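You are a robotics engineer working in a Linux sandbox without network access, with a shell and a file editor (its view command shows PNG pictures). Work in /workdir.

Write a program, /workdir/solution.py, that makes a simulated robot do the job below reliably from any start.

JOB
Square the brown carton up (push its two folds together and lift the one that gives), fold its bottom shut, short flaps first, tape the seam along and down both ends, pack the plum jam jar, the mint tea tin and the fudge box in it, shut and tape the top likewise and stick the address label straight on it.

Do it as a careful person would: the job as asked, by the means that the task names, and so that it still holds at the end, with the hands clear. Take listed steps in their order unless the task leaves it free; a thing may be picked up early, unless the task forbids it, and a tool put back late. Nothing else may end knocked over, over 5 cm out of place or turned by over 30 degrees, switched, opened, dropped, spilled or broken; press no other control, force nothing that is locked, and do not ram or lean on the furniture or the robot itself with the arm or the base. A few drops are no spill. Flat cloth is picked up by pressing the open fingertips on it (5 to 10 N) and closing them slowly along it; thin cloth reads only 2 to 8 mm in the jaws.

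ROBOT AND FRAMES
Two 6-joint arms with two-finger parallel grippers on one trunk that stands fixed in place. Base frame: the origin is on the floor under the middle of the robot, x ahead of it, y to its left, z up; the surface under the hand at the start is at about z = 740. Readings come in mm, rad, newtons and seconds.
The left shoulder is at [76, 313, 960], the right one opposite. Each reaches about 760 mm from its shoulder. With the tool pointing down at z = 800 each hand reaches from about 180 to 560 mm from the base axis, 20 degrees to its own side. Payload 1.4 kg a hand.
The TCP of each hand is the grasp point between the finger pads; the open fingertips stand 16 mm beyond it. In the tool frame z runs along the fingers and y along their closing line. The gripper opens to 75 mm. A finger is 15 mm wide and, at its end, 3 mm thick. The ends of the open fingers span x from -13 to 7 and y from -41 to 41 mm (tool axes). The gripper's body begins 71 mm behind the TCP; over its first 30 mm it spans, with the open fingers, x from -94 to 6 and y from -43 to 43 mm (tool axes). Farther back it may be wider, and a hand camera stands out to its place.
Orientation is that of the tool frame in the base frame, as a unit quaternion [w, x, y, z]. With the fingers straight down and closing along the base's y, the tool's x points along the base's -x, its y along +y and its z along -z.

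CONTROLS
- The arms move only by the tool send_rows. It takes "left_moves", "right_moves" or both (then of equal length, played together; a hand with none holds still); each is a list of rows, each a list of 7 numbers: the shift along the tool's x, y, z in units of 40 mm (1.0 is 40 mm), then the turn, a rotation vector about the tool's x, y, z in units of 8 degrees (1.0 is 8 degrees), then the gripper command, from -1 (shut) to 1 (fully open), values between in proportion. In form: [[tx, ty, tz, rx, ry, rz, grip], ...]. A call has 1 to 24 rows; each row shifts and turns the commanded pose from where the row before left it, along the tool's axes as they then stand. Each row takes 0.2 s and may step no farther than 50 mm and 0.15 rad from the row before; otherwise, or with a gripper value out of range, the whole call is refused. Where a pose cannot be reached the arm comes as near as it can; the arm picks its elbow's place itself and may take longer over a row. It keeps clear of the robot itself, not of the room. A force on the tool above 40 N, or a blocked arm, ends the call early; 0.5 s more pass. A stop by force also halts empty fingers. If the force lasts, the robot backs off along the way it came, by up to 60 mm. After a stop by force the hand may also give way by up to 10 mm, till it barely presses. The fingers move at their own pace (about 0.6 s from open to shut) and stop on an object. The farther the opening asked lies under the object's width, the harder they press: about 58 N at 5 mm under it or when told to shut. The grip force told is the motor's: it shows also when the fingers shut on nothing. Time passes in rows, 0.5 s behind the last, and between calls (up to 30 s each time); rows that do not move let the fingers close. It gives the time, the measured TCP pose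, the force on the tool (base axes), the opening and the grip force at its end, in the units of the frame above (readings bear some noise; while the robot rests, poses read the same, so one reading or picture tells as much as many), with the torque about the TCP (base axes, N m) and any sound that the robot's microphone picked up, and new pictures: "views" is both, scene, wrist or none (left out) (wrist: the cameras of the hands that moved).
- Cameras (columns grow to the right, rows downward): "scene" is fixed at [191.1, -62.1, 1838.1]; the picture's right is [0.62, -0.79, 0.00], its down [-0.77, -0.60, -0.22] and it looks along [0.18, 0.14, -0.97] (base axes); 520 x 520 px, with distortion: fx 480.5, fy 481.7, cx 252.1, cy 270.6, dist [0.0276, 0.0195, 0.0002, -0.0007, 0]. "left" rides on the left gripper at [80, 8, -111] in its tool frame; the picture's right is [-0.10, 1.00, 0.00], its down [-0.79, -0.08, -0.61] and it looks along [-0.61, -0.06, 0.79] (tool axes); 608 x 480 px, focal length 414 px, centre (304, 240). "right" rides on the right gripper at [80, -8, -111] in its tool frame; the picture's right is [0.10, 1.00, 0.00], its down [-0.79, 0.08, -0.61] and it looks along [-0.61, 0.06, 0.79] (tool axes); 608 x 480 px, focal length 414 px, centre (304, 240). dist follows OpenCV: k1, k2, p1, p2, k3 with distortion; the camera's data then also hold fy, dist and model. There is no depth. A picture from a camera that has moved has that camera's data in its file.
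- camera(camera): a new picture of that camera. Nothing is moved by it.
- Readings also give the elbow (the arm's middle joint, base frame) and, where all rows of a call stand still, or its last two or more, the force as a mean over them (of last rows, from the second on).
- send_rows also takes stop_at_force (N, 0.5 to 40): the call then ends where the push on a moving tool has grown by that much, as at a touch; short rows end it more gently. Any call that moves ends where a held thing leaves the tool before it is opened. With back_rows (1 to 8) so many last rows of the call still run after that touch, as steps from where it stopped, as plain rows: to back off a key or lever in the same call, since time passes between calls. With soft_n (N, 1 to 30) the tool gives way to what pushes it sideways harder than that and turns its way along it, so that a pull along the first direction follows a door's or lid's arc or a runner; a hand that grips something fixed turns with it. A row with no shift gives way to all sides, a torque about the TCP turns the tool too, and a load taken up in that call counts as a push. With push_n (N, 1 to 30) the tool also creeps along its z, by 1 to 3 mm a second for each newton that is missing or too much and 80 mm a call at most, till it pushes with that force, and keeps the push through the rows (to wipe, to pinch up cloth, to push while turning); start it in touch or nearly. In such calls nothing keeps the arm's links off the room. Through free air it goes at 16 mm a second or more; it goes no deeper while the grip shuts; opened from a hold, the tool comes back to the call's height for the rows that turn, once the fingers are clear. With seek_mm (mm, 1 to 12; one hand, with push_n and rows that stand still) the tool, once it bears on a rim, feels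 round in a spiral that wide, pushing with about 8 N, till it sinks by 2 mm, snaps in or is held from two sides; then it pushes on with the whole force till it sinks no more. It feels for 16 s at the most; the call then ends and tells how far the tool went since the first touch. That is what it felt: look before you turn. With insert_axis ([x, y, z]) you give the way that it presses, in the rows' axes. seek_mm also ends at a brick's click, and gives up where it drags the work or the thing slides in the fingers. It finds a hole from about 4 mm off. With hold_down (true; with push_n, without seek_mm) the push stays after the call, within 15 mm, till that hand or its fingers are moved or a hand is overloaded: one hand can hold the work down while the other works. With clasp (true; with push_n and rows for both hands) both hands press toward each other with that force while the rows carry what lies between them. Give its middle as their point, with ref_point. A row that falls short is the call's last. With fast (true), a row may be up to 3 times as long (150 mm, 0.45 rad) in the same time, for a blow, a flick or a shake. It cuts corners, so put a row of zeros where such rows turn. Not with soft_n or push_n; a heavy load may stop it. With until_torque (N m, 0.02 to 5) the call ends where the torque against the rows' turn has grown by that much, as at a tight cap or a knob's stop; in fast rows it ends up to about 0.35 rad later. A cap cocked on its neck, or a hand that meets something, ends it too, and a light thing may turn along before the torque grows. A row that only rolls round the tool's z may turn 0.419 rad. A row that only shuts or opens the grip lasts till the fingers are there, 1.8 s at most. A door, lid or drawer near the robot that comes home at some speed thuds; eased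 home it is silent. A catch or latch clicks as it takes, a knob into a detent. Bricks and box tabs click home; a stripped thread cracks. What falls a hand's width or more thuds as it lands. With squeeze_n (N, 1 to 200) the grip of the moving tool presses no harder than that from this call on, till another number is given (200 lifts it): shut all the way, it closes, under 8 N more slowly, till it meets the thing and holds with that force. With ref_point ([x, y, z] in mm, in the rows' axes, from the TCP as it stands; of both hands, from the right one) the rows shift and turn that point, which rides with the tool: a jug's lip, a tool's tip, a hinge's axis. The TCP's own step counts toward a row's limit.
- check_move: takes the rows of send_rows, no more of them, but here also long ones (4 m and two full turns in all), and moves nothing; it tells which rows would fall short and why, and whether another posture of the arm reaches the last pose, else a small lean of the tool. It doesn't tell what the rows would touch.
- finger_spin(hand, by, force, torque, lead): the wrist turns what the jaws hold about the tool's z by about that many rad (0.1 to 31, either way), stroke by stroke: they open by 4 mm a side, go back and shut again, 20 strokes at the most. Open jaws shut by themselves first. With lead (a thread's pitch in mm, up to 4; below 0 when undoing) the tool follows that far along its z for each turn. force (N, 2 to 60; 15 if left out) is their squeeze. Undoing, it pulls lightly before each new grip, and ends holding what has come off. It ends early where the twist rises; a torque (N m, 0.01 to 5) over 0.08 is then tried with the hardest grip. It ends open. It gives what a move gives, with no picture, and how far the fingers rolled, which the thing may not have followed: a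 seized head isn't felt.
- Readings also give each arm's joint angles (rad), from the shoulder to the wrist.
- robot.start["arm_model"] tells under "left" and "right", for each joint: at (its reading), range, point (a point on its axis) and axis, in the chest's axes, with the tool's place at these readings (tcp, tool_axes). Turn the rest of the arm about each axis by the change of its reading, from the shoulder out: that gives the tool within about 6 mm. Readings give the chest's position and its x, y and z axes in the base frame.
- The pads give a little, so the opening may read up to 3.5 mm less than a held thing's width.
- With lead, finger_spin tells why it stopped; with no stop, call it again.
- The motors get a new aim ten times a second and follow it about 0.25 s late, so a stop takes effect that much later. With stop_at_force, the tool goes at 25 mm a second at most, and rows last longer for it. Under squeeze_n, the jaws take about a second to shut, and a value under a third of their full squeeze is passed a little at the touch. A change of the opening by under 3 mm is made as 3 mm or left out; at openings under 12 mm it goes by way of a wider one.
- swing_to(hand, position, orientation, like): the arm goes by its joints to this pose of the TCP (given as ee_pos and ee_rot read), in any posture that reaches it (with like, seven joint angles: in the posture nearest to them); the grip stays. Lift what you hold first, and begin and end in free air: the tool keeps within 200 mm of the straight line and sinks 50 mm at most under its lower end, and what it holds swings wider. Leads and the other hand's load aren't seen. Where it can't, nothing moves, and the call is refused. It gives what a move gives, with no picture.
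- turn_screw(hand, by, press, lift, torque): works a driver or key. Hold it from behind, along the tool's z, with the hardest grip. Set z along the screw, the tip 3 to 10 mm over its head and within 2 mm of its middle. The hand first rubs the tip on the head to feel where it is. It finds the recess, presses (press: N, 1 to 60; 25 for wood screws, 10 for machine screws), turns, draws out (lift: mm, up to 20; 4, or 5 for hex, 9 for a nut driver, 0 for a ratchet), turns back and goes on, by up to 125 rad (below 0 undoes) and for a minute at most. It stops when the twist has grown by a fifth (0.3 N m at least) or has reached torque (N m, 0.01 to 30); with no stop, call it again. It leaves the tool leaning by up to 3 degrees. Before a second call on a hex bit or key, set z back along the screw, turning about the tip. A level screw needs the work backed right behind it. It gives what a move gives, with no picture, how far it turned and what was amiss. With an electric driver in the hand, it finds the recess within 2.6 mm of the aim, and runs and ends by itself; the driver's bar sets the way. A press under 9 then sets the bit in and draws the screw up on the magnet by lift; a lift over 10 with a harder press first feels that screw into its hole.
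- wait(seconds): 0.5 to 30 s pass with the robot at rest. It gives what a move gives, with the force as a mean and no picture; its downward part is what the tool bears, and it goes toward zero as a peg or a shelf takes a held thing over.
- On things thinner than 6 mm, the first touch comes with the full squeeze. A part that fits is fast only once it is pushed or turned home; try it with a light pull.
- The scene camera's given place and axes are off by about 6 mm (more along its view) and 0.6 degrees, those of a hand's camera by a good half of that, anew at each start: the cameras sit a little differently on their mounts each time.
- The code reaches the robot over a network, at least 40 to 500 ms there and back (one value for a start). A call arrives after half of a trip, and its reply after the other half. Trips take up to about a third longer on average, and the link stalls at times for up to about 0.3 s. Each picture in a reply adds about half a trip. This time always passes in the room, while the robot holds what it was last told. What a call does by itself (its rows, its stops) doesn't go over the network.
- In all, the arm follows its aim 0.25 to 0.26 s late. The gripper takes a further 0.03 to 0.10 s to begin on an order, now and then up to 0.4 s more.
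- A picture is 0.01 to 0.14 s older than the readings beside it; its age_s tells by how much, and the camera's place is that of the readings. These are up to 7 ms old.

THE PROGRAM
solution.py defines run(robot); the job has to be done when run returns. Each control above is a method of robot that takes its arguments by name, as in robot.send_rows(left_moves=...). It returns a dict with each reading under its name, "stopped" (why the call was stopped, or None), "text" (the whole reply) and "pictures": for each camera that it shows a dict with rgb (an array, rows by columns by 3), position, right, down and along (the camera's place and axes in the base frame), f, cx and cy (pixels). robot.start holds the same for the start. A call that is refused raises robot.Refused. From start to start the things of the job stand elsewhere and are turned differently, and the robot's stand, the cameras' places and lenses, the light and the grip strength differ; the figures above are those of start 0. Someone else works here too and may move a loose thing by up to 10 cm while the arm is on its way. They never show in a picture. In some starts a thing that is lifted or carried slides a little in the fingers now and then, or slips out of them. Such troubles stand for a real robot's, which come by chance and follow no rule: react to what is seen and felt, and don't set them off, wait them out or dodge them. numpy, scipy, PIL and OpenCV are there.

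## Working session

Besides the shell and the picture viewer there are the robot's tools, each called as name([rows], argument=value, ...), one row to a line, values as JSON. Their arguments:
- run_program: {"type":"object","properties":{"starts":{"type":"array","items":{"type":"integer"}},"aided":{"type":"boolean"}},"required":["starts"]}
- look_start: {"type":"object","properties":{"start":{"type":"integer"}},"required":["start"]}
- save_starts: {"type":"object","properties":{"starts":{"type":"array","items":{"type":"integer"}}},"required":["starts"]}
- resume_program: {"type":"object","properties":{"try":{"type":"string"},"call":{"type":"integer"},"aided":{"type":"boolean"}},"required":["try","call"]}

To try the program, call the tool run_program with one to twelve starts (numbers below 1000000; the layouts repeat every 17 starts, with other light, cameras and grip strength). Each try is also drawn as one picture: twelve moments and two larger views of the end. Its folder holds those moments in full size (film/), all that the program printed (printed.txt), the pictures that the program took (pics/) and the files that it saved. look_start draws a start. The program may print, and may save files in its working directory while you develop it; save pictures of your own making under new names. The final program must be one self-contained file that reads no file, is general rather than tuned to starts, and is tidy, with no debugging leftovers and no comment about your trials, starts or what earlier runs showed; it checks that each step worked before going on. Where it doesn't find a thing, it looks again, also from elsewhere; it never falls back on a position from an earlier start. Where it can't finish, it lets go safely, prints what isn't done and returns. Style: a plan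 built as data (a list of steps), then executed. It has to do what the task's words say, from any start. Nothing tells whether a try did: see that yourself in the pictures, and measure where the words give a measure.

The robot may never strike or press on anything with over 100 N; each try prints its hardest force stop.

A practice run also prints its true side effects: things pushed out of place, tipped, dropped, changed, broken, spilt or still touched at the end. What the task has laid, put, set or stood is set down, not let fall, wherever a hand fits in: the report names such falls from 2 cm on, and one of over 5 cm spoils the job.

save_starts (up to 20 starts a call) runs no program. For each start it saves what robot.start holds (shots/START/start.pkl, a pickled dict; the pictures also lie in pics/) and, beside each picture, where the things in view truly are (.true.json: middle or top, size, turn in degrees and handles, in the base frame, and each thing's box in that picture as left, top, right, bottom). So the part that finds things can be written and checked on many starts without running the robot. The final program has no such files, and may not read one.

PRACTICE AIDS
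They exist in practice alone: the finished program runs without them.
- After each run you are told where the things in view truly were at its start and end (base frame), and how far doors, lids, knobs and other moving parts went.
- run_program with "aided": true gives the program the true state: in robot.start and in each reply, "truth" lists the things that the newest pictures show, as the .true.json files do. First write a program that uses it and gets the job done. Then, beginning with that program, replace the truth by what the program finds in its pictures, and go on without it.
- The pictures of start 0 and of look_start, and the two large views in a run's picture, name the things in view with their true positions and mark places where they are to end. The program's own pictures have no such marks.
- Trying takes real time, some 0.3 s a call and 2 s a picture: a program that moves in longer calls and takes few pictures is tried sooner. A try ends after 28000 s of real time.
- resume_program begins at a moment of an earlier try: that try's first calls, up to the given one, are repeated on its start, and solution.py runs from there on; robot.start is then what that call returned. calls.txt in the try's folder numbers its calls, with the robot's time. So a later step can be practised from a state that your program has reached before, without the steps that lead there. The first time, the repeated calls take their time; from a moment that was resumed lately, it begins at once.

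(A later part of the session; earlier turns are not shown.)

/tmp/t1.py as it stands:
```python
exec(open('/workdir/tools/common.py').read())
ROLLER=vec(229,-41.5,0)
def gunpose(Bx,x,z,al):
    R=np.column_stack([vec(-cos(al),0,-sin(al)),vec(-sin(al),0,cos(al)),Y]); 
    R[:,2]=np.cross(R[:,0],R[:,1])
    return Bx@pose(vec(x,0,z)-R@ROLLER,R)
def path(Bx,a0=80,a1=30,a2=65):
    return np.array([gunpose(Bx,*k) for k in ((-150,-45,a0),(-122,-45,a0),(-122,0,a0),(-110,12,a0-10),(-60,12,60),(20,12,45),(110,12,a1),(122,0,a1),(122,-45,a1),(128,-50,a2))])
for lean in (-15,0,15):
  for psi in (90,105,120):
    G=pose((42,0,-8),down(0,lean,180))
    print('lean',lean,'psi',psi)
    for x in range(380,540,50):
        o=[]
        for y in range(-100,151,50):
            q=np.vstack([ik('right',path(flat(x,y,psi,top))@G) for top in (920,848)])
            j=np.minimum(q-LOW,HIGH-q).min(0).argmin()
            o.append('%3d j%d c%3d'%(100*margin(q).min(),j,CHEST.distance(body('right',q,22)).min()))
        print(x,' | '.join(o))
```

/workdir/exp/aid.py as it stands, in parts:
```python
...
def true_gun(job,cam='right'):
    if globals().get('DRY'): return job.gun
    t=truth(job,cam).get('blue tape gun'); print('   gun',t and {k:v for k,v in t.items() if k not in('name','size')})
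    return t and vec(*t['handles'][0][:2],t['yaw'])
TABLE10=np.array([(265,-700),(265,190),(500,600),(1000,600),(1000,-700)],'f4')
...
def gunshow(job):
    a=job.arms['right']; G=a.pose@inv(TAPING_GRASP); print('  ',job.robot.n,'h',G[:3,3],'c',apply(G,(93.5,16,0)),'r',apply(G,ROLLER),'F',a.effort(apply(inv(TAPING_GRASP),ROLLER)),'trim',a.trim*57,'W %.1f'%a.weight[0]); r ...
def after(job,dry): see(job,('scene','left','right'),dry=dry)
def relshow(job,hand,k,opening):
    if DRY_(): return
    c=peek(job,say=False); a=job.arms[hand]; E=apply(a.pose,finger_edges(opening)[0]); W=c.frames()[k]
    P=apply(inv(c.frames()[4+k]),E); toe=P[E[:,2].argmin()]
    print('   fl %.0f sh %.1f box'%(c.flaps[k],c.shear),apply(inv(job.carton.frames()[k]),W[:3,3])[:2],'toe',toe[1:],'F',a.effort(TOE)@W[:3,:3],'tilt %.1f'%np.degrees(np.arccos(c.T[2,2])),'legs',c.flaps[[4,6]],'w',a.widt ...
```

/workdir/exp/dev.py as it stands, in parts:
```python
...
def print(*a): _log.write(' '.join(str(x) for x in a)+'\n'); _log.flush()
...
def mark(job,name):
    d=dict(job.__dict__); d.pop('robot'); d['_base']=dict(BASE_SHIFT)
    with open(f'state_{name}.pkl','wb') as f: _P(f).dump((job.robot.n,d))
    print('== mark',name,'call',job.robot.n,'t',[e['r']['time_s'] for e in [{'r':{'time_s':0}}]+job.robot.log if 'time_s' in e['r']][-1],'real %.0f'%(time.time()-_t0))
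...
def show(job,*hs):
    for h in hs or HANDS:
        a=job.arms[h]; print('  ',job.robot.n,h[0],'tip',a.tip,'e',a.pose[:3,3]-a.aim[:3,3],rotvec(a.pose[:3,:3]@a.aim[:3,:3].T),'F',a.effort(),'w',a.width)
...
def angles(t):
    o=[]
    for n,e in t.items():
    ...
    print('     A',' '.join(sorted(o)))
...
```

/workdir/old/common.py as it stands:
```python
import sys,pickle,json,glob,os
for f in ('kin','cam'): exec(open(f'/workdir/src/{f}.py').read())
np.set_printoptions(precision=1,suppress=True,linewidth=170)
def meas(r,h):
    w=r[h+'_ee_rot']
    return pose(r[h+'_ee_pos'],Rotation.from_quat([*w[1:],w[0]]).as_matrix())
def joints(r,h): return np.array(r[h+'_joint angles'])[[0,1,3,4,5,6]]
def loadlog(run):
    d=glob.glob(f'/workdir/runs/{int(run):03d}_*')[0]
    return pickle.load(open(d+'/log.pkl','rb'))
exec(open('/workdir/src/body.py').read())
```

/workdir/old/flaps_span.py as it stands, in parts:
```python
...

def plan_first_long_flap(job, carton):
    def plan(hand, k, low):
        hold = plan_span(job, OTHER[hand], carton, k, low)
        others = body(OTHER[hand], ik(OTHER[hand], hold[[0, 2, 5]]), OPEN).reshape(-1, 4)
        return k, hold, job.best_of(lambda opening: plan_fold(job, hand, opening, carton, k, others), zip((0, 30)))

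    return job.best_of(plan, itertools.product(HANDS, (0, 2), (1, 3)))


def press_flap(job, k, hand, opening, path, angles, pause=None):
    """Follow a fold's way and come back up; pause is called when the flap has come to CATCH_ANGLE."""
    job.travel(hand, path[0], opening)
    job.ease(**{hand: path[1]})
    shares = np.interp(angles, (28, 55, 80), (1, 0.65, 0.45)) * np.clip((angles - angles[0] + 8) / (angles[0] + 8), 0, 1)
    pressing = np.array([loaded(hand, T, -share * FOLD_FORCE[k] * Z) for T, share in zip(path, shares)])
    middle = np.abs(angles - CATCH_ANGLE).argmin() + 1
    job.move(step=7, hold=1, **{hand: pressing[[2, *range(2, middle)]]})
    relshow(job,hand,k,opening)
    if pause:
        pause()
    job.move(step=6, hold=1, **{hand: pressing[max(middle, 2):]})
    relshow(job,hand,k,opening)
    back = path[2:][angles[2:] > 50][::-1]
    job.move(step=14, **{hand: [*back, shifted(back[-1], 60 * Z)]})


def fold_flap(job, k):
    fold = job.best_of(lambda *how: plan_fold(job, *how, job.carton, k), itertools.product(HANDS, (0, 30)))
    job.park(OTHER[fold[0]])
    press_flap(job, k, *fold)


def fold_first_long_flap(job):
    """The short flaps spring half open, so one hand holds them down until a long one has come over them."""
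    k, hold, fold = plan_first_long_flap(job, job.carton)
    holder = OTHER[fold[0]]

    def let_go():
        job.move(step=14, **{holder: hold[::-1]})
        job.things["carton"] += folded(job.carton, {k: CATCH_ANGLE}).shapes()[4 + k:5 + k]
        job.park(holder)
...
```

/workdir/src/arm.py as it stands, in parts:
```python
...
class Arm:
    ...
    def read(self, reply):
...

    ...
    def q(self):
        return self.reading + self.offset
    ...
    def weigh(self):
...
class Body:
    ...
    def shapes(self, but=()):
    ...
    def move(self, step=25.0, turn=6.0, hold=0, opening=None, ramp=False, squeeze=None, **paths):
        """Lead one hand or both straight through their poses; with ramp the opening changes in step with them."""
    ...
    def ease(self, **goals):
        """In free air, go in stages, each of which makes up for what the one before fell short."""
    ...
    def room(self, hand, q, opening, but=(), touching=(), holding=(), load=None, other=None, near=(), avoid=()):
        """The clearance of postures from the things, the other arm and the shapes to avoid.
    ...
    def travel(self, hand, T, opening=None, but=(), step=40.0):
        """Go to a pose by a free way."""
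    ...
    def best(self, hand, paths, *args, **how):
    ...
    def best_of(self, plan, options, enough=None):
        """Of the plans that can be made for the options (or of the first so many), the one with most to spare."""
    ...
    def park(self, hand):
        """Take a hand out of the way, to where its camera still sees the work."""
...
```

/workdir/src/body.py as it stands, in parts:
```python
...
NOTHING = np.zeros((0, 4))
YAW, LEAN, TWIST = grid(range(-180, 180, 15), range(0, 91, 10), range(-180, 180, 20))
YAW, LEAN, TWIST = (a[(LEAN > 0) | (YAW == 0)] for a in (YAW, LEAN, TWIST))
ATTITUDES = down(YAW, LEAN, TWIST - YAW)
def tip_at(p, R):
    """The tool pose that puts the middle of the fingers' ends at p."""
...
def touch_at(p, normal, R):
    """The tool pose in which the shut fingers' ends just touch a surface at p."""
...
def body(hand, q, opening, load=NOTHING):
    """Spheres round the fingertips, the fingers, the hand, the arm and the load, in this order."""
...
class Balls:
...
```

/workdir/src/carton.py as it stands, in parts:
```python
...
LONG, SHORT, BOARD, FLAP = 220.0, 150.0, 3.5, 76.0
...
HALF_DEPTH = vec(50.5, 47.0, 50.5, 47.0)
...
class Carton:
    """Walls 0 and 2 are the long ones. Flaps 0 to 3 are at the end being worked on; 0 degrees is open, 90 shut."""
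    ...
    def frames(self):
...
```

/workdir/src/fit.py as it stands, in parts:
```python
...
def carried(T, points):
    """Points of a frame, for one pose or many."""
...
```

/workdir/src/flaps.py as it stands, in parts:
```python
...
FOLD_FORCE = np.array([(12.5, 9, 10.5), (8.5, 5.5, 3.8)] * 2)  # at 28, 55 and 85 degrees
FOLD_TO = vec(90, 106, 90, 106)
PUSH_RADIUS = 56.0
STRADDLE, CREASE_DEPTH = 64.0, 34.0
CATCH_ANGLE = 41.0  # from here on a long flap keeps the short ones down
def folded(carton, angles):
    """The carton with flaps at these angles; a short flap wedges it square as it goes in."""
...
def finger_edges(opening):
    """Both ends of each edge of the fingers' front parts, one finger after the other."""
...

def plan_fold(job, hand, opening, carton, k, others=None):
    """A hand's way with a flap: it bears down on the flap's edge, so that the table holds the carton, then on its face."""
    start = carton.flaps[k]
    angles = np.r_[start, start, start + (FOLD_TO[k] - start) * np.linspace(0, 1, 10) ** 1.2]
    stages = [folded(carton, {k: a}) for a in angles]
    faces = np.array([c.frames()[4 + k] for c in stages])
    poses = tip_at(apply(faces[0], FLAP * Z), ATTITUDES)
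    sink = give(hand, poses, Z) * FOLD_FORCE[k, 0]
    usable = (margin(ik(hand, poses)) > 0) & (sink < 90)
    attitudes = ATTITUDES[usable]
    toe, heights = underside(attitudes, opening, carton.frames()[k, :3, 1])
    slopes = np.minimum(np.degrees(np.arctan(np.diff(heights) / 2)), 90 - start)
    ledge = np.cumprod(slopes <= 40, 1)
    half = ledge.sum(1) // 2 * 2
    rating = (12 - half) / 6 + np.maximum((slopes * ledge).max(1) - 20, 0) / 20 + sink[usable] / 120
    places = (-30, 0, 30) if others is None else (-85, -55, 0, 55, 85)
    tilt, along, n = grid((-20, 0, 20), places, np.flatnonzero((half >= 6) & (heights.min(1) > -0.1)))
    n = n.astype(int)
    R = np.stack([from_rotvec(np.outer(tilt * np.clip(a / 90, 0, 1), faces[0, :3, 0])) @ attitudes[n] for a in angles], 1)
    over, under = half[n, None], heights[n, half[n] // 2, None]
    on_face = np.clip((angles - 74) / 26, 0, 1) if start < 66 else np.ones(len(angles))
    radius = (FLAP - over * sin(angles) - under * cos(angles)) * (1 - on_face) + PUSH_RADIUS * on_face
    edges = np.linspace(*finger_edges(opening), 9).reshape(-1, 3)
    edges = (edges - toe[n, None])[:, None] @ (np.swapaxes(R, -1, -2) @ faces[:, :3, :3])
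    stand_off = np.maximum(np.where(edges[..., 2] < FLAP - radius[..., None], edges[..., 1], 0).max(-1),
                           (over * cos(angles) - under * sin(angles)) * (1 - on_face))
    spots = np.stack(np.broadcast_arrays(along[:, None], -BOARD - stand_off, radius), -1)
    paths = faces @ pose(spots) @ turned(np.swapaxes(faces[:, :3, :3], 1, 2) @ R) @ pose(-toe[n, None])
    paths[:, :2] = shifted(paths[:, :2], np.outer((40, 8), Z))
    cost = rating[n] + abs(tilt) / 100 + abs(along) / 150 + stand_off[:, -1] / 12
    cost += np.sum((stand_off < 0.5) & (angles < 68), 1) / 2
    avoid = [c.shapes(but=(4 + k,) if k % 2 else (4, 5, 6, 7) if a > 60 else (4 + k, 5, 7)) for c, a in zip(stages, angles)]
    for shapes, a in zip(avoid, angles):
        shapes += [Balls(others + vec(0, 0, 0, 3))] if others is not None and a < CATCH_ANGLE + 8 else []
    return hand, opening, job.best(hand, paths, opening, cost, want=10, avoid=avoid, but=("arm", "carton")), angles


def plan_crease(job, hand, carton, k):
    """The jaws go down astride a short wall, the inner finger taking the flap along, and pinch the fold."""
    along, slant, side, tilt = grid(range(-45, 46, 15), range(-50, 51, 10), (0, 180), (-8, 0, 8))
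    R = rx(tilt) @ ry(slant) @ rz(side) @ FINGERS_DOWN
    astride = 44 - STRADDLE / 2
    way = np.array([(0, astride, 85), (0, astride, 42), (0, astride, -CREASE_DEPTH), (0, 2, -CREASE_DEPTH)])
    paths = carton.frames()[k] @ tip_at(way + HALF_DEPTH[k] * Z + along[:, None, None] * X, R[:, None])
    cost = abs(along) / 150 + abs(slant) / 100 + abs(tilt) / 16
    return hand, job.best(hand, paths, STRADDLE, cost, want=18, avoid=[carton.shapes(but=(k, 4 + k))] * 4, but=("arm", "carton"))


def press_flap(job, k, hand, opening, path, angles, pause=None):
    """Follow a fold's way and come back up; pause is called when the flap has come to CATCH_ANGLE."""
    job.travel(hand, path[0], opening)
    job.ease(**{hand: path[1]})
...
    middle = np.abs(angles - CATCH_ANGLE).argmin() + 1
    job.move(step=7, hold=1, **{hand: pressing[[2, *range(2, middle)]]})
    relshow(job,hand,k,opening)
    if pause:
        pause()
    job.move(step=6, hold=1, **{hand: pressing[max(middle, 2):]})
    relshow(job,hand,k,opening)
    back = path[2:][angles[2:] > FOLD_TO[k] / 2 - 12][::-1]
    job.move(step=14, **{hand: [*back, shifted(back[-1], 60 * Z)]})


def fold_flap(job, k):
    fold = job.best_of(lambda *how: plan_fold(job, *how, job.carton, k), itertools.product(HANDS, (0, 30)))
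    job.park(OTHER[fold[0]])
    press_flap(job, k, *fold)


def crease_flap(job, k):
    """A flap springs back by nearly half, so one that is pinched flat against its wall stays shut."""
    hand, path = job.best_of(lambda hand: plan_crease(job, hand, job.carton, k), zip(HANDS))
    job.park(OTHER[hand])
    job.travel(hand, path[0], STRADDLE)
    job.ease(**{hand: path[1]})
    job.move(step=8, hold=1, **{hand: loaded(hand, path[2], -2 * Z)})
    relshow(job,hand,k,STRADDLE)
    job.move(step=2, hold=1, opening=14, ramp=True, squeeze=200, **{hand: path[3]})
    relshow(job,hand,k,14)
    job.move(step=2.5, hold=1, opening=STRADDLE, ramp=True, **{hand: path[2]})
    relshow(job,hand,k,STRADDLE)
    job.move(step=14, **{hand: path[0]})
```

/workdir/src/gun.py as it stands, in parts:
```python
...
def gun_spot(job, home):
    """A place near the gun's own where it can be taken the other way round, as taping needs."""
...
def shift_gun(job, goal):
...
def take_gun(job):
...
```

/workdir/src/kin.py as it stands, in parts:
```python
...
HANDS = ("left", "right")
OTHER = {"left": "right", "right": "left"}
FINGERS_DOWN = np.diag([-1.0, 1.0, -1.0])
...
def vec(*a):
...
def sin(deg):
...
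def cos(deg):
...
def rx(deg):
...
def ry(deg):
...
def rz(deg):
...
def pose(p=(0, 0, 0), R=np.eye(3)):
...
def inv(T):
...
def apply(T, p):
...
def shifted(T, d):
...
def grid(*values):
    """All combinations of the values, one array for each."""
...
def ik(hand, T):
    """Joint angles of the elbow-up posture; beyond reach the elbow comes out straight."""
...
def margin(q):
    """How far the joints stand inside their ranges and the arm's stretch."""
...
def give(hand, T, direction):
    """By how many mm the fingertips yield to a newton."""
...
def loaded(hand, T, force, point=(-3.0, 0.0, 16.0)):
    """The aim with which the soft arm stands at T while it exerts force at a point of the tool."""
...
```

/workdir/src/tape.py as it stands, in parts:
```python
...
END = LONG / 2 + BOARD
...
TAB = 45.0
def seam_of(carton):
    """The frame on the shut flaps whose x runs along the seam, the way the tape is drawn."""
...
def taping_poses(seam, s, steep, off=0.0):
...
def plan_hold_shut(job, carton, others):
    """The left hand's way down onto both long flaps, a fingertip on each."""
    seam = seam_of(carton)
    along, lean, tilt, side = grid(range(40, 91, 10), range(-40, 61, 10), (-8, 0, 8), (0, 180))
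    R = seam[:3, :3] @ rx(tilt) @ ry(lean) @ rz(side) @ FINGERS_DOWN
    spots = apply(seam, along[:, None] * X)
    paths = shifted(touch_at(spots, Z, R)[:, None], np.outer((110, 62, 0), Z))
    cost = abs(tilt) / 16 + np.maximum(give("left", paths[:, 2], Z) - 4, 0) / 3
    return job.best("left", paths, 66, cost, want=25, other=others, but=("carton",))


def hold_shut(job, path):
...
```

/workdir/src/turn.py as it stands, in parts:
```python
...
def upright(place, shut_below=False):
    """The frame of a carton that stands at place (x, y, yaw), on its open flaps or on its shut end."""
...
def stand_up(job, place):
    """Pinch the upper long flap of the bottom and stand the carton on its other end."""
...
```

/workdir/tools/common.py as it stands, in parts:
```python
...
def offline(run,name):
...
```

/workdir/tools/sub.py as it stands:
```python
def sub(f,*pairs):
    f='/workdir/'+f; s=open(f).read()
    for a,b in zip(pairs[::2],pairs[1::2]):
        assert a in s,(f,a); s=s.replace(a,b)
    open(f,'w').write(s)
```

```bash
cd /workdir && python3 - <<'E'
import sys; sys.path.insert(0,'tools')
from sub import sub
sub('src/flaps.py',
'''    angles = np.r_[start, start, start + (FOLD_TO[k] - start) * np.linspace(0, 1, 10) ** 1.2]
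''','''    angles = np.r_[start, start, start + (FOLD_TO[k] - start) * np.linspace(0, 1, 10) ** 1.2, FOLD_TO[k] - SPRING_BACK]
''',
'''    on_face = np.clip((angles - 74) / 26, 0, 1) if start < 66 else np.ones(len(angles))
    radius = (FLAP - over * sin(angles) - under * cos(angles)) * (1 - on_face) + PUSH_RADIUS * on_face
''','''    on_face = np.clip((np.maximum.accumulate(angles) - 74) / (FOLD_TO[k] - 78), 0, 1) if start < 66 else np.ones(len(angles))
    radius = (FLAP - over * sin(angles) - under * cos(angles)) * (1 - on_face) + PUSH_RADIUS[k] * on_face
    radius -= (np.maximum.accumulate(angles) - angles) / 8
''',
'stand_off[:, -1] / 12','stand_off[:, SHUT] / 12',
'np.sum((stand_off < 0.5) & (angles < 68), 1) / 2','np.sum(((stand_off < 0.5) & (angles < 68))[:, :SHUT], 1) / 2',
'PUSH_RADIUS = 56.0','PUSH_RADIUS = vec(60, 56, 60, 56)\nSPRING_BACK, SHUT = vec(14, 28, 42, 58), -5')
s=open('src/flaps.py').read()
a=s.index('def press_flap'); b=s.index('def fold_flap')
s=s[:a]+'''def press_flap(job, k, hand, opening, path, angles, pause=None):
    """Follow a fold's way and come back up; pause is called when the flap has come to CATCH_ANGLE."""
    job.travel(hand, path[0], opening)
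    job.ease(**{hand: path[1]})
    forces = np.interp(angles, (28, 55, 85), FOLD_FORCE[k]) * np.clip((angles - angles[0] + 8) / (angles[0] + 8), 0, 1)
    forces[SHUT + 1:] = forces[SHUT] * vec(0.5, 0.25, 0, 0)
    pressing = np.array([loaded(hand, T, -force * Z) for T, force in zip(path, forces)])
    middle = np.abs(angles[:SHUT] - CATCH_ANGLE).argmin() + 1
    job.move(step=7, hold=1, **{hand: pressing[[2, *range(2, middle)]]})
    relshow(job,hand,k,opening)
    if pause:
        pause()
    job.move(step=6, hold=1, **{hand: pressing[max(middle, 2):SHUT + 1]})
    relshow(job,hand,k,opening)
    job.move(step=12, **{hand: [*pressing[SHUT + 1:], shifted(path[-1], 60 * Z)]})


'''+s[b:]
open('src/flaps.py','w').write(s)
sub('src/tape.py','- 140))','- 160))')
E
cat exp/t1.py; cat > exp/p1.py <<'E'
RESUME=('29','square')
def main(job):
    job.table=TABLE10; job.gun=job.gun_home=vec(380,-511,1)
    stand_up(job,vec(440,20,-20)); after(job,Carton(upright((440,20,-20)),84)); mark(job,'up')
    for k in (3,1):
        fold_flap(job,k); after(job,folded(job.carton,{k:55})); mark(job,f'flap{k}')
        crease_flap(job,k); after(job,folded(job.carton,{k:88})); mark(job,f'crease{k}')
        if job.carton.flaps[k]<75: return
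    for k in (0,2):
        fold_flap(job,k); after(job,folded(job.carton,{k:50})); mark(job,f'long{k}')
        if job.carton.flaps[k]<30: return
    spot=gun_spot(job,job.gun_home); print('spot',spot); job.park('left')
    shift_gun(job,spot); job.gun=true_gun(job) 
    take_gun(job); gunshow(job); after(job,job.carton); mark(job,'gun')
    seam=seam_of(job.carton); S=END+20+TAB
    s=np.array([-S,-END-20,-END,-50,40,END,END+20,S]); st=np.array([78,78,78,78,45,30,30,30])
    P=taping_poses(seam,s,st); q=ik('right',P); print('# margins',margin(q).round(2).tolist(),job.room('right',q,22,but=('arm','carton')))
    others=body('right',q[:4],22,job.arms['right'].load).reshape(-1,4)
    job.worth=0; path=plan_hold_shut(job,job.carton,others); print('# hold',job.worth,apply(inv(seam),path[2,:3,3]),path[2,:3,2]@seam[:3,:3]*100,path[2,:3,0]@seam[:3,:3]*100,give('left',path[2],Z))
    hold_shut(job,path); after(job,folded(job.carton,{0:90,2:90})); show(job,'left'); mark(job,'hold')
    job.travel('right',taping_poses(seam,-S,78,35)); job.ease(right=taping_poses(seam,-S,78,15)); job.arms['right'].weigh(); gunshow(job); true_gun(job,'scene'); mark(job,'ready')
E
sed -i 's/along, lean, tilt, side = grid(range(40, 91, 10)/along, lean, tilt, side = grid(range(30, 81, 10)/; s/    cost = abs(tilt) \/ 16 + np.maximum(give("left", paths\[:, 2\], Z) - 4, 0) \/ 3/& + along \/ 150/' src/tape.py; time tools/b exp/p1.py 10
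```

```text
RESUME=('29','square')
def main(job):
    job.table=TABLE10; job.gun=job.gun_home=vec(380,-511,1); job.things['gun']=[Balls(placed(lying_gun(job.gun),GUN_BALLS))]
    if DRY_(): Body.grip=lambda *a:3
    p=(445,25,-35)
    stand_up(job,p); after(job,Carton(upright(p))); mark(job,'up')
    for k in (1,3,0,2):
        job.worth=0; t=time.time(); h,(P,S,_,_)=plan_fold(job,job.carton,k); print('#',k,h,'%.2f %.1fs'%(job.worth,time.time()-t),P[2,:3,2],P[-1,:3,2],P[2,:3,0],S[1,:3,2])
        fold_flap(job,k); after(job,folded(job.carton,k,(55,88)[k%2])); mark(job,f'flap{k}')
resume 029_start10 call 124
    ~~~~~~~~~~~^^^^^^^
  File "solution.py", line 1426, in crease_flap
    hand, path = job.best_of(lambda hand: plan_crease(job, hand, job.carton, k), zip(HANDS))
                 ~~~~~~~~~~~^^^^^^^^^^^^^^^^^^^^^^^^^^^^^^^^^^^^^^^^^^^^^^^^^^^^^^^^^^^^^^^^
  File "solution.py", line 690, in best_of
    raise Failed("no room or reach for the hands")
sol.Failed: no room or reach for the hands


real	0m12.422s
user	0m12.129s
sys	0m0.393s
```

```bash
cd /workdir && cat > /tmp/c.py <<'E'
exec(open('/workdir/tools/common.py').read())
job=offline(48,'ready'); job.arms['right'].load=NOTHING
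for low in (0,1):
 for (x,y),psi in itertools.product(((420,0),(440,20),(470,40),(470,0)),(145,160,175)):
    c=Carton(upright((x,y,psi-180),low),87,(0,55,0,55)+(90*low,)*4); job.things['carton']=c.shapes()
    o='%d %d %d %d'%(low,x,y,psi)
    for k,h in itertools.product((1,3),HANDS):
        job.worth=0
        try: _,path=plan_crease(job,h,c,k); o+=' | %d%s %.2f'%(k,h[0],job.worth)
        except Failed: o+=' | %d%s  no  '%(k,h[0])
    print(o)
E
time python3 /tmp/c.py
```

```text
0 420 0 145 | 1l  no   | 1r -2.26 | 3l -1.34 | 3r -2.04
0 420 0 160 | 1l  no   | 1r -2.85 | 3l -1.41 | 3r -2.02
0 420 0 175 | 1l  no   | 1r  no   | 3l -1.60 | 3r -1.88
0 440 20 145 | 1l  no   | 1r -2.71 | 3l -1.36 | 3r -2.04
0 440 20 160 | 1l  no   | 1r  no   | 3l -1.40 | 3r -2.04
0 440 20 175 | 1l  no   | 1r  no   | 3l -1.57 | 3r -2.04
0 470 40 145 | 1l  no   | 1r  no   | 3l -1.44 | 3r -2.41
0 470 40 160 | 1l  no   | 1r  no   | 3l -1.45 | 3r -2.16
0 470 40 175 | 1l  no   | 1r  no   | 3l -1.60 | 3r -2.22
0 470 0 145 | 1l  no   | 1r  no   | 3l -1.57 | 3r -2.04
0 470 0 160 | 1l  no   | 1r  no   | 3l -1.63 | 3r -2.04
0 470 0 175 | 1l  no   | 1r  no   | 3l -2.16 | 3r -2.07
1 420 0 145 | 1l  no   | 1r -1.81 | 3l -0.68 | 3r -1.23
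1 420 0 160 | 1l  no   | 1r -1.91 | 3l -0.71 | 3r -0.97
1 420 0 175 | 1l  no   | 1r -2.54 | 3l -0.80 | 3r -0.80
1 440 20 145 | 1l  no   | 1r -1.91 | 3l -0.70 | 3r -1.47
1 440 20 160 | 1l  no   | 1r -2.50 | 3l -0.72 | 3r -1.26
1 440 20 175 | 1l  no   | 1r  no   | 3l -0.80 | 3r -1.02
1 470 40 145 | 1l  no   | 1r -2.55 | 3l -0.79 | 3r -2.03
1 470 40 160 | 1l  no   | 1r  no   | 3l -0.80 | 3r -1.61
1 470 40 175 | 1l  no   | 1r  no   | 3l -0.88 | 3r -1.28
1 470 0 145 | 1l  no   | 1r -1.91 | 3l -0.97 | 3r -1.49
1 470 0 160 | 1l  no   | 1r -2.76 | 3l -1.00 | 3r -1.32
1 470 0 175 | 1l  no   | 1r  no   | 3l -1.04 | 3r -1.05
real	0m3.180s
user	0m3.031s
sys	0m0.168s
```

```bash
cd /workdir && python3 - <<'E'
s=open('src/flaps.py').read()
a=s.index('def plan_crease'); b=s.index('def press_flap')
s=s[:a]+'''def plan_crease(job, hand, carton, k):
    """The jaws go down astride a short wall, the inner finger taking the flap along, and pinch the fold."""
    def plan(tilt):
        along, slant, side = grid(range(-48, 49, 8), range(-50, 51, 5), (0, 180))
        R = rx(-tilt) @ ry(slant) @ rz(side) @ FINGERS_DOWN
        across = rx(-tilt) @ Y
        inner = np.array([(0, 44, 85), (0, 44, 42), (0, 36, -26), CREASE_DEPTH * vec(0, sin(CREASE_TO), cos(CREASE_TO))])
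        narrow = max(inner[-1] @ across, 6) + 2 * BOARD
        way = inner - np.outer((STRADDLE, STRADDLE, STRADDLE, narrow - 2 * BOARD), across) / 2
        paths = carton.frames()[k] @ tip_at(way + HALF_DEPTH[k] * Z + along[:, None, None] * X, R[:, None])
        cost = abs(along) / 150 + abs(slant) / 100 + abs(tilt) / 40
        avoid = [carton.shapes(but=(k, 4 + k))] * 4
        return hand, narrow, job.best(hand, paths, STRADDLE - 10, cost, want=18, avoid=avoid, but=("arm", "carton"))

    return job.best_of(plan, zip(range(-8, 33, 8)))


'''+s[b:]
s=s.replace('STRADDLE, CREASE_DEPTH = 64.0, 34.0','STRADDLE, CREASE_DEPTH, CREASE_TO = 64.0, 34.0, 168.0')
s=s.replace('hand, path = job.best_of(lambda hand: plan_crease','hand, narrow, path = job.best_of(lambda hand: plan_crease').replace('opening=14, ramp','opening=narrow, ramp').replace('k,14)','k,narrow)')
open('src/flaps.py','w').write(s)
E
sed -i "s/try: _,path=plan_crease(job,h,c,k); o+=' | %d%s %.2f'%(k,h\[0\],job.worth)/try: _,w,path=plan_crease(job,h,c,k); o+=' | %d%s %.2f w%d'%(k,h[0],job.worth,w)/" /tmp/c.py; time python3 /tmp/c.py
```

```text
0 420 0 145 | 1l -2.52 w30 | 1r -1.52 w13 | 3l -0.71 w13 | 3r -1.35 w13
0 420 0 160 | 1l -2.56 w30 | 1r -1.97 w13 | 3l -0.78 w13 | 3r -1.07 w13
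0 420 0 175 | 1l -2.65 w30 | 1r -2.50 w18 | 3l -0.84 w13 | 3r -0.81 w13
0 440 20 145 | 1l -2.60 w30 | 1r -1.74 w13 | 3l -0.73 w13 | 3r -1.39 w13
0 440 20 160 | 1l -2.52 w30 | 1r -2.46 w13 | 3l -0.80 w13 | 3r -1.21 w13
0 440 20 175 | 1l -2.76 w30 | 1r -2.77 w22 | 3l -0.83 w13 | 3r -0.98 w13
0 470 40 145 | 1l -3.20 w30 | 1r -2.15 w13 | 3l -0.80 w13 | 3r -1.43 w13
0 470 40 160 | 1l -3.04 w30 | 1r -2.79 w22 | 3l -0.82 w13 | 3r -1.37 w13
0 470 40 175 | 1l -2.95 w30 | 1r  no   | 3l -0.89 w13 | 3r -1.24 w13
0 470 0 145 | 1l  no   | 1r -1.97 w13 | 3l -0.94 w13 | 3r -1.37 w13
0 470 0 160 | 1l  no   | 1r -2.74 w18 | 3l -1.01 w13 | 3r -1.21 w13
0 470 0 175 | 1l -3.20 w30 | 1r -3.15 w30 | 3l -1.08 w13 | 3r -1.00 w13
1 420 0 145 | 1l -1.84 w26 | 1r -1.15 w13 | 3l -0.47 w13 | 3r -0.64 w13
1 420 0 160 | 1l -1.87 w26 | 1r -1.43 w13 | 3l -0.55 w13 | 3r -0.49 w13
1 420 0 175 | 1l -1.92 w26 | 1r -1.76 w22 | 3l -0.55 w13 | 3r -0.47 w13
1 440 20 145 | 1l -1.87 w26 | 1r -1.15 w13 | 3l -0.47 w13 | 3r -0.75 w13
1 440 20 160 | 1l -1.89 w26 | 1r -1.74 w13 | 3l -0.55 w13 | 3r -0.49 w13
1 440 20 175 | 1l -1.92 w26 | 1r -2.22 w22 | 3l -0.55 w13 | 3r -0.47 w13
1 470 40 145 | 1l -2.52 w30 | 1r -1.69 w13 | 3l -0.47 w13 | 3r -1.12 w13
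1 470 40 160 | 1l -2.52 w30 | 1r -2.41 w14 | 3l -0.55 w13 | 3r -0.74 w13
1 470 40 175 | 1l -2.31 w26 | 1r -2.77 w22 | 3l -0.55 w13 | 3r -0.49 w13
1 470 0 145 | 1l -2.55 w30 | 1r -1.52 w13 | 3l -0.47 w13 | 3r -0.74 w13
1 470 0 160 | 1l -2.52 w30 | 1r -2.01 w13 | 3l -0.55 w13 | 3r -0.49 w13
1 470 0 175 | 1l -2.66 w30 | 1r -2.51 w18 | 3l -0.55 w13 | 3r -0.47 w13
real	0m15.183s
user	0m14.608s
sys	0m0.678s
```

```bash
cd /workdir && python3 - <<'E'
import sys; sys.path.insert(0,'tools')
from sub import sub
sub('src/flaps.py','def plan_fold(job, hand, opening, carton, k, others=None):\n    """A hand\'s way with a flap: it bears down on the flap\'s edge, so that the table holds the carton, then on its face."""',
'''def plan_fold(job, hand, opening, carton, k, others=None, coming=()):
    """A hand's way with a flap: it bears down on the flap's edge, so that the table holds the carton, then on its face.

    The way keeps clear of others, the other hand; with shapes coming, the hand stays down among them and then rises.
    """''',
'FOLD_TO[k] - SPRING_BACK]','FOLD_TO[k] - SPRING_BACK * (not coming)]',
'''    cost = rating[n] + abs(tilt)''','''    if coming:
        paths[:, SHUT + 1:] = shifted(paths[:, SHUT + 1:], np.outer((15, 35, 60, 90), Z))
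    cost = rating[n] + abs(tilt)''',
'''    for shapes, a in zip(avoid, angles):
        shapes += [Balls(others + vec(0, 0, 0, 3))] if others is not None and a < CATCH_ANGLE + 8 else []
''','''    for shapes in avoid[SHUT:]:
        shapes += coming
    for shapes, a in zip(avoid[:SHUT] if others is not None else (), angles):
        shapes += [Balls(others + vec(0, 0, 0, 3))] if a < CATCH_ANGLE + 20 else []
''','places = (-30, 0, 30) if others is None else (-85, -55, 0, 55, 85)','places = (-85, -55, 0, 55, 85) if others is not None else (-40, -25, 25, 40) if coming else (-30, 0, 30)',
'FOLD_TO = vec(90, 106, 90, 106)','FOLD_TO = vec(90, 100, 90, 100)')
s=open('src/flaps.py').read()
a=s.index('def press_flap'); b=s.index('def crease_flap')
s=s[:a]+'''def plan_first_long_flap(job, carton):
    def plan(hand, opening, k):
        coming = [folded(carton, {k: a}).shapes()[4 + k] for a in (30, 48, 65)]
        hold = plan_fold(job, hand, opening, carton, 1, coming=coming)
        others = body(hand, ik(hand, hold[2][[SHUT, -3, -1]]), opening).reshape(-1, 4)
        held = folded(carton, {1: 90})
        return k, hold, job.best_of(lambda wide: plan_fold(job, OTHER[hand], wide, held, k, others), zip((0, 30)))

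    return job.best_of(plan, itertools.product(HANDS, (0,), (0, 2)))


def press_flap(job, k, hand, opening, path, angles, pause=None):
    """Press a flap shut, harder where it resists; pause is called when it has come to CATCH_ANGLE."""
    job.travel(hand, path[0], opening)
    job.ease(**{hand: path[1]})
    forces = np.interp(angles, (28, 55, 85), FOLD_FORCE[k]) * np.clip((angles - angles[0] + 8) / (angles[0] + 8), 0, 1)
    forces[SHUT + 1:] = forces[SHUT] * vec(0.5, 0.25, 0, 0)
    toe = finger_edges(opening)[0]
    toe = toe[apply(path[2], toe)[:, 2].argmin()]
    heights = carried(path[2:SHUT + 1], toe)[:, 2]
    first, middle = 2, max(np.abs(angles[:SHUT] - CATCH_ANGLE).argmin(), 2)
    for scale in (1, 1.2, 1.4):
        pressing = np.array([loaded(hand, T, -scale * force * Z) for T, force in zip(path, forces)])
        job.move(step=7, hold=1, **{hand: pressing[first:middle + 1]})
        first, reached = middle, np.interp(-apply(job.arms[hand].pose, toe)[2], -heights, angles[2:SHUT + 1])
        print('   reached %.0f'%reached); relshow(job,hand,k,opening)
        if reached > CATCH_ANGLE - 10:
            break
    if pause:
        pause()
    job.move(step=6, hold=1, **{hand: pressing[middle + 1:SHUT + 1]})
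    relshow(job,hand,k,opening)
    return [*pressing[SHUT + 1:], shifted(path[-1], 60 * Z)]


def fold_flap(job, k):
    fold = job.best_of(lambda *how: plan_fold(job, *how, job.carton, k), itertools.product(HANDS, (0, 30)))
    job.park(OTHER[fold[0]])
    job.move(step=12, **{fold[0]: press_flap(job, k, *fold)})


def fold_first_long_flap(job):
    """The far short flap springs half open, so one hand holds it down until a long one has come over it."""
    k, hold, fold = plan_first_long_flap(job, job.carton)

    def let_go():
        job.move(step=14, **{hold[0]: hold[2][SHUT + 1:]})
        job.things["carton"] += folded(job.carton, {k: CATCH_ANGLE + 10}).shapes()[4 + k:5 + k]
        job.park(hold[0])

    job.park(fold[0])
    press_flap(job, 1, *hold)
    job.move(step=12, **{fold[0]: press_flap(job, k, *fold, let_go)})
    return k


'''+s[b:]
open('src/flaps.py','w').write(s)
E
cat > /tmp/c.py <<'E'
exec(open('/workdir/tools/common.py').read())
job=offline(48,'ready'); job.arms['right'].load=NOTHING
for low in (0,1):
 for (x,y),psi in itertools.product(((420,0),(450,20)),(150,170)):
    c=Carton(upright((x,y,psi-180),low),87,(0,0,0,89)+(90*low,)*4); job.things['carton']=c.shapes()
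    o='%d %d %d %d'%(low,x,y,psi); job.worth=0; t=time.time()
    try: k,hold,fold=plan_first_long_flap(job,c); o+=' k%d H%s %.2f'%(k,hold[0][0],job.worth)+' '.join(str(v.round()) for P in (hold[2][SHUT],fold[2][2]) for v in (apply(inv(c.T),P[:3,3]),P[:3,2]@c.T[:3,:3]*100))
    except Failed: o+=' no'
    print(o,'%.1fs'%(time.time()-t))
E
time python3 /tmp/c.py
```

```text
0 420 0 150 k0 Hl -3.32[49. 27. 57.] [ 53. -43. -73.] [-65. -99. 134.] [ 84.  22. -50.] 6.8s
0 420 0 170 k2 Hr -3.75[ 50. -39.  57.] [ 43.  33. -84.] [-69.  89. 134.] [ 97.  17. -17.] 6.4s
0 450 20 150 k2 Hr -3.55[ 48. -26.  57.] [ 53.  44. -72.] [-105.   92.  139.] [ 70.  70. -17.] 4.9s
0 450 20 170 k2 Hr -3.71[ 50. -39.  57.] [ 43.  33. -84.] [-73.  99. 138.] [ 89.  42. -17.] 5.2s
1 420 0 150 k0 Hl -3.29[49. 27. 57.] [ 53. -43. -73.] [-65. -99. 134.] [ 84.  22. -50.] 8.3s
1 420 0 170 k2 Hr -3.69[ 50. -39.  57.] [ 43.  33. -84.] [-70. 103. 139.] [ 97.  17. -17.] 9.0s
1 450 20 150 k0 Hl -3.33[49. 27. 57.] [ 53. -43. -73.] [-65. -99. 134.] [ 84.  22. -50.] 7.5s
1 450 20 170 k2 Hr -3.66[ 50. -39.  57.] [ 43.  33. -84.] [-73.  99. 138.] [ 89.  42. -17.] 7.5s
real	0m56.024s
user	0m52.237s
sys	0m3.353s
```

```bash
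cd /workdir && python3 - <<'E'
import sys; sys.path.insert(0,'tools')
from sub import sub
sub('src/flaps.py','''def plan_first_long_flap(job, carton):
    def plan(hand, opening, k):''','''def plan_first_long_flap(job, carton, short):
    def plan(hand, opening, k):''','carton, 1, coming=coming','carton, short, coming=coming','{1: 90}','{short: 90}')
E
cat > /tmp/c.py <<'E'
exec(open('/workdir/tools/common.py').read())
job=offline(48,'ready'); job.arms['right'].load=NOTHING
low=int(sys.argv[1])
for (x,y),yaw in itertools.product(((420,0),(470,0)),(-30,-50,-70,-90)):
    o='%d %d %d %d'%(low,x,y,yaw)
    c=Carton(upright((x,y,yaw),low),87,(0,55,0,55)+(90*low,)*4)
    for k in (1,3):
        job.worth=0
        try: h,w,path=job.best_of(lambda h:plan_crease(job,h,c,k),zip(HANDS)); o+=' | c%d%s %.1f w%d'%(k,h[0],job.worth,w)
        except Failed: o+=' | c%d no'%k
    c=Carton(upright((x,y,yaw),low),87,(0,89,0,0)+(90*low,)*4); job.things['carton']=c.shapes()
    job.worth=0; t=time.time()
    try: k,hold,fold=plan_first_long_flap(job,c,3); o+=' k%d H%s %.2f'%(k,hold[0][0],job.worth)+' '.join(str(v.round()) for P in (hold[2][SHUT],fold[2][2]) for v in (apply(inv(c.T),P[:3,3]),P[:3,2]@c.T[:3,:3]*100))
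    except Failed: o+=' no'
    print(o)
E
(python3 /tmp/c.py 0 > /tmp/o0 & python3 /tmp/c.py 1 >/tmp/o1; wait; cat /tmp/o0 /tmp/o1)
```

```text
0 420 0 -30 | c1r -1.6 w13 | c3l -0.7 w13 k2 Hr -3.40[-49. -27.  57.] [-53.  43. -73.] [-105.   89.  137.] [ 47.  81. -34.]
0 420 0 -50 | c1r -1.2 w13 | c3l -0.7 w13 k0 Hl -3.55[-53.  22.  58.] [ 34.   3. -94.] [ 13. -90. 136.] [-78.  37. -50.]
0 420 0 -70 | c1r -1.1 w13 | c3l -0.8 w13 k2 Hl -3.97[-53. -27.  58.] [ 34.  -3. -94.] [ 67.  86. 134.] [-88.  32. -34.]
0 420 0 -90 | c1r -0.9 w13 | c3l -1.0 w13 k2 Hr -3.74[-49. -27.  57.] [-53.  43. -73.] [-68.  86. 132.] [ 95.  25. -17.]
0 470 0 -30 | c1r -2.2 w13 | c3l -0.9 w13 k2 Hl -4.79[-53. -28.  58.] [ 34.   0. -94.] [ 91.  77. 134.] [-49.  85. -17.]
0 470 0 -50 | c1r -1.5 w13 | c3l -0.9 w13 k0 Hl -4.56[-53.  22.  58.] [ 34.   3. -94.] [ 69. -87. 141.] [  6.  34. -94.]
0 470 0 -70 | c1r -1.1 w13 | c3l -1.1 w13 k2 Hl -4.16[-59. -26.  57.] [ 64.   5. -77.] [  2.  85. 148.] [-71.  50. -50.]
0 470 0 -90 | c1r -1.1 w13 | c3l -1.3 w13 k2 Hr -4.31[-49. -27.  57.] [-53.  43. -73.] [-66.  82. 134.] [ 91.  24. -34.]
1 420 0 -30 | c1r -1.1 w13 | c3l -0.5 w13 k2 Hr -3.18[-49. -27.  57.] [-53.  43. -73.] [-67.  83. 133.] [ 85.  49. -17.]
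1 420 0 -50 | c1r -0.9 w13 | c3l -0.5 w13 k2 Hl -3.27[-50. -27.  57.] [ 16.  -7. -98.] [ 69.  88. 133.] [-66.  56. -50.]
1 420 0 -70 | c1r -0.6 w13 | c3l -0.5 w13 k0 Hl -2.88[-50.  25.  57.] [ 17.   3. -98.] [ 63. -96. 136.] [-76.   7. -64.]
1 420 0 -90 | c1r -0.6 w13 | c3l -0.5 w13 k0 Hl -3.34[-50.  25.  57.] [ 17.   4. -98.] [ 66. -85. 135.] [-91. -24. -34.]
1 470 0 -30 | c1r -1.7 w13 | c3l -0.5 w13 k2 Hr -3.27[-49. -27.  57.] [-53.  43. -73.] [-105.   89.  137.] [ 47.  81. -34.]
1 470 0 -50 | c1r -1.1 w13 | c3l -0.5 w13 k0 Hl -3.47[-53.  22.  58.] [ 34.   3. -94.] [ 13. -90. 136.] [-78.  37. -50.]
1 470 0 -70 | c1r -0.8 w13 | c3l -0.5 w13 k2 Hl -3.62[-53. -27.  58.] [ 34.  -3. -94.] [ 62.  80. 135.] [-71.  50. -50.]
1 470 0 -90 | c1r -0.6 w13 | c3l -0.5 w13 k0 Hl -4.09[-50.  24.  57.] [ 12.  12. -98.] [ 66. -85. 135.] [-91. -24. -34.]
```

```bash
cd /workdir && python3 - <<'E'
import sys; sys.path.insert(0,'tools')
from sub import sub
sub('src/flaps.py','''def plan_fold(job, hand, opening, carton, k, others=None, coming=()):
    """A hand's way with a flap: it bears down on the flap's edge, so that the table holds the carton, then on its face.

    The way keeps clear of others, the other hand; with shapes coming, the hand stays down among them and then rises.
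    """''','''def plan_fold(job, hand, opening, carton, k, places=(-30, 0, 30)):
    """A hand's way with a flap: it bears down on the flap's edge, so that the table holds the carton, then on its face."""''',
' * (not coming)]',']',
'''    if coming:
        paths[:, SHUT + 1:] = shifted(paths[:, SHUT + 1:], np.outer((15, 35, 60, 90), Z))
''','',
'''    for shapes in avoid[SHUT:]:
        shapes += coming
    for shapes, a in zip(avoid[:SHUT] if others is not None else (), angles):
        shapes += [Balls(others + vec(0, 0, 0, 3))] if a < CATCH_ANGLE + 20 else []
''','',
'    places = (-85, -55, 0, 55, 85) if others is not None else (-40, -25, 25, 40) if coming else (-30, 0, 30)\n','',
'FOLD_TO = vec(90, 100, 90, 100)','FOLD_TO = vec(90, 104, 90, 104)')
s=open('src/flaps.py').read()
a=s.index('def plan_first_long_flap'); b=s.index('def press_flap')
s=s[:a]+'''def plan_hold_down(job, hand, carton, short, k, others):
    """A fingertip's way to press a half open short flap down and to leave it under long flap k."""
    angles = np.linspace(carton.flaps[short], 94, 4)[[0, 0, 0, 1, 2, 3, 3, 3]]
    faces = np.array([folded(carton, {short: a}).frames()[4 + short] for a in angles])
    along, n = grid((-36, -24, -12, 0, 12, 24, 36), np.flatnonzero(LEAN <= 60))
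    R = ATTITUDES[n.astype(int), None]
    spots = carried(faces, np.c_[along, 0 * along - BOARD, 0 * along + 52]).swapaxes(0, 1)
    paths = touch_at(spots + np.outer((50, 8, 0, 0, 0, 0, 20, 35), Z), -faces[:, :3, 1], R)
    paths = paths @ pose(np.outer((25, 0, 0, 0, 0, 0, 10, 50), -Z))
    standing_by = carton.shapes(but=(4 + short,))
    coming = [folded(carton, {k: a}).shapes()[4 + k] for a in (30, 48, 65)] + [Balls(others)]
    return job.best(hand, paths, 0, abs(along) / 200, want=20, avoid=[standing_by] * 5 + [standing_by + coming] * 3,
                    also=[[folded(carton, {short: a}).shapes()[4 + short]] for a in angles], but=("arm", "carton"))


def plan_first_long_flap(job, carton, short):
    def plan(hand, opening, k):
        away = np.sign(carton.frames()[k, :3, 0] @ carton.frames()[short, :3, 1])
        fold = plan_fold(job, hand, opening, folded(carton, {short: 90}), k, away * vec(30, 55, 75))
        others = body(hand, ik(hand, fold[2][:SHUT][fold[3][:SHUT] < CATCH_ANGLE + 20][::2]), opening).reshape(-1, 4)
        return k, plan_hold_down(job, OTHER[hand], carton, short, k, others), fold

    return job.best_of(plan, itertools.product(HANDS, (0, 30), (0, 2)))


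'''+s[b:]
a=s.index('def fold_first_long_flap'); b=s.index('def crease_flap')
s=s[:a]+'''def fold_first_long_flap(job, short):
    """A short flap springs half open, so one hand holds it down until a long one has come over it."""
    k, hold, fold = plan_first_long_flap(job, job.carton, short)
    holder = OTHER[fold[0]]

    def let_go():
        job.move(step=14, **{holder: hold[-2:]})
        job.things["carton"] += folded(job.carton, {k: CATCH_ANGLE + 10}).shapes()[4 + k:5 + k]
        job.park(holder)

    job.park(fold[0])
    job.travel(holder, hold[0], 0)
    job.ease(**{holder: hold[1]})
    job.move(step=7, hold=1, **{holder: [loaded(holder, T, -force * Z) for T, force in zip(hold[2:], (0, 1.3, 2.6, 4))]})
    relshow(job,holder,short,0)
    job.move(step=12, **{fold[0]: press_flap(job, k, *fold, let_go)})
    return k


'''+s[b:]
open('src/flaps.py','w').write(s)
E
cat > /tmp/c.py <<'E'
exec(open('/workdir/tools/common.py').read())
job=offline(48,'ready'); job.arms['right'].load=NOTHING
low=int(sys.argv[1])
for (x,y),yaw in itertools.product(((440,0),),(-20,-40,-65,-90)):
  for short in (1,3):
    o='%d %d %d %d s%d'%(low,x,y,yaw,short)
    c=folded(Carton(upright((x,y,yaw),low),87,(0,89,0,89)+(90*low,)*4),{short:54}); job.things['carton']=c.shapes()
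    job.worth=0; t=time.time()
    try: k,hold,fold=plan_first_long_flap(job,c,short); o+=' k%d P%s %.2f'%(k,fold[0][0],job.worth)+' '.join(str(v.round()) for P in (hold[5],fold[2][2]) for v in (apply(inv(c.T),P[:3,3]),P[:3,2]@c.T[:3,:3]*100))
    except Failed: o+=' no'
    print(o,'%.0fs'%(time.time()-t))
E
(python3 /tmp/c.py 0 > /tmp/o0 & python3 /tmp/c.py 1 >/tmp/o1; wait; cat /tmp/o0 /tmp/o1)
```

```text
0 440 0 -20 s1 k2 Pl -2.32[ 54. -22.  64.] [ 21.  45. -87.] [-39.  82. 136.] [ 77.  54. -34.] 8s
0 440 0 -20 s3 k2 Pr -2.29[-73. -34.  61.] [ 85. -15. -50.] [ 26.  90. 146.] [ -7.  76. -64.] 14s
0 440 0 -40 s1 k2 Pl -2.53[ 62. -13.  62.] [-32.  69. -64.] [-38.  89. 146.] [ 30.  81. -50.] 9s
0 440 0 -40 s3 k2 Pr -2.69[-71.  -8.  59.] [ 86.  -8. -50.] [ 28.  86. 147.] [ 66.  56. -50.] 12s
0 440 0 -65 s1 k0 Pl -2.21[64. 28. 64.] [-29.  41. -87.] [-42. -91. 146.] [ 72. -60. -34.] 9s
0 440 0 -65 s3 k0 Pr -2.17[-67.  32.  64.] [ 47.  17. -87.] [ 40. -88. 149.] [-85.  40. -34.] 11s
0 440 0 -90 s1 k0 Pl -1.82[73. 25. 61.] [-87.   0. -50.] [-41. -96. 145.] [ 91. -24. -34.] 10s
0 440 0 -90 s3 k0 Pr -1.88[-73.  24.  61.] [ 87.  -0. -50.] [ 40. -96. 145.] [-91. -24. -34.] 10s
1 440 0 -20 s1 k2 Pl -2.09[ 57. -32.  64.] [  6.  34. -94.] [-39.  82. 136.] [ 77.  54. -34.] 10s
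1 440 0 -20 s3 k2 Pr -2.34[-68. -18.  64.] [ 58. -27. -77.] [ 38.  89. 147.] [-30.  81. -50.] 19s
1 440 0 -40 s1 k2 Pl -2.23[ 55. -32.  64.] [ 12.  32. -94.] [-40.  83. 135.] [ 72.  60. -34.] 12s
1 440 0 -40 s3 k2 Pr -2.07[-66. -21.  65.] [ 32. -12. -94.] [ 43.  86. 133.] [-56.  66. -50.] 17s
1 440 0 -65 s1 k0 Pl -2.19[64. 28. 64.] [-29.  41. -87.] [-47. -96. 143.] [ 89. -42. -17.] 13s
1 440 0 -65 s3 k0 Pr -1.78[-72.  35.  61.] [ 86.   8. -50.] [ 16. -86. 141.] [  3.  17. -98.] 15s
1 440 0 -90 s1 k0 Pl -1.81[73. 25. 61.] [-87.   0. -50.] [-41. -96. 145.] [ 91. -24. -34.] 14s
1 440 0 -90 s3 k0 Pr -1.84[-66.  22.  65.] [ 33.   9. -94.] [ 40. -96. 145.] [-91. -24. -34.] 15s
```

```bash
cd /workdir && python3 - <<'E'
import sys; sys.path.insert(0,'tools')
from sub import sub
sub('exp/p1.py','''        crease_flap(job,k); after(job,folded(job.carton,{k:88})); mark(job,f'crease{k}')
        if job.carton.flaps[k]<75: return
    for k in (0,2):
        fold_flap(job,k); after(job,folded(job.carton,{k:50})); mark(job,f'long{k}')
        if job.carton.flaps[k]<30: return
''','''        if k==3: crease_flap(job,k); after(job,folded(job.carton,{k:88})); mark(job,f'crease{k}')
    k=fold_first_long_flap(job,1); after(job,folded(job.carton,{k:48,1:87})); mark(job,'long1')
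    if job.carton.flaps[k]<35 or job.carton.flaps[1]<75: return
    fold_flap(job,2-k); after(job,folded(job.carton,{2-k:48})); mark(job,'long2')
    if job.carton.flaps[2-k]<35: return
''','vec(440,20,-20)','vec(440,10,-20)')
E
time tools/b exp/p1.py 10
```

```text
resume 029_start10 call 124
# margins [0.7, 0.7, 0.71, 0.82, 0.77, 0.66, 0.64, 0.55] [123.1 126.7 128.3 133.3 132.6 117.4 102.6  58.4]
# hold -0.7021548549220298 [90.6  0.  16.9] [-50.   -0.  -86.6] [ 86.6  -0.  -50. ] 3.701043311442776
real	0m21.496s
user	0m21.004s
sys	0m0.668s
```

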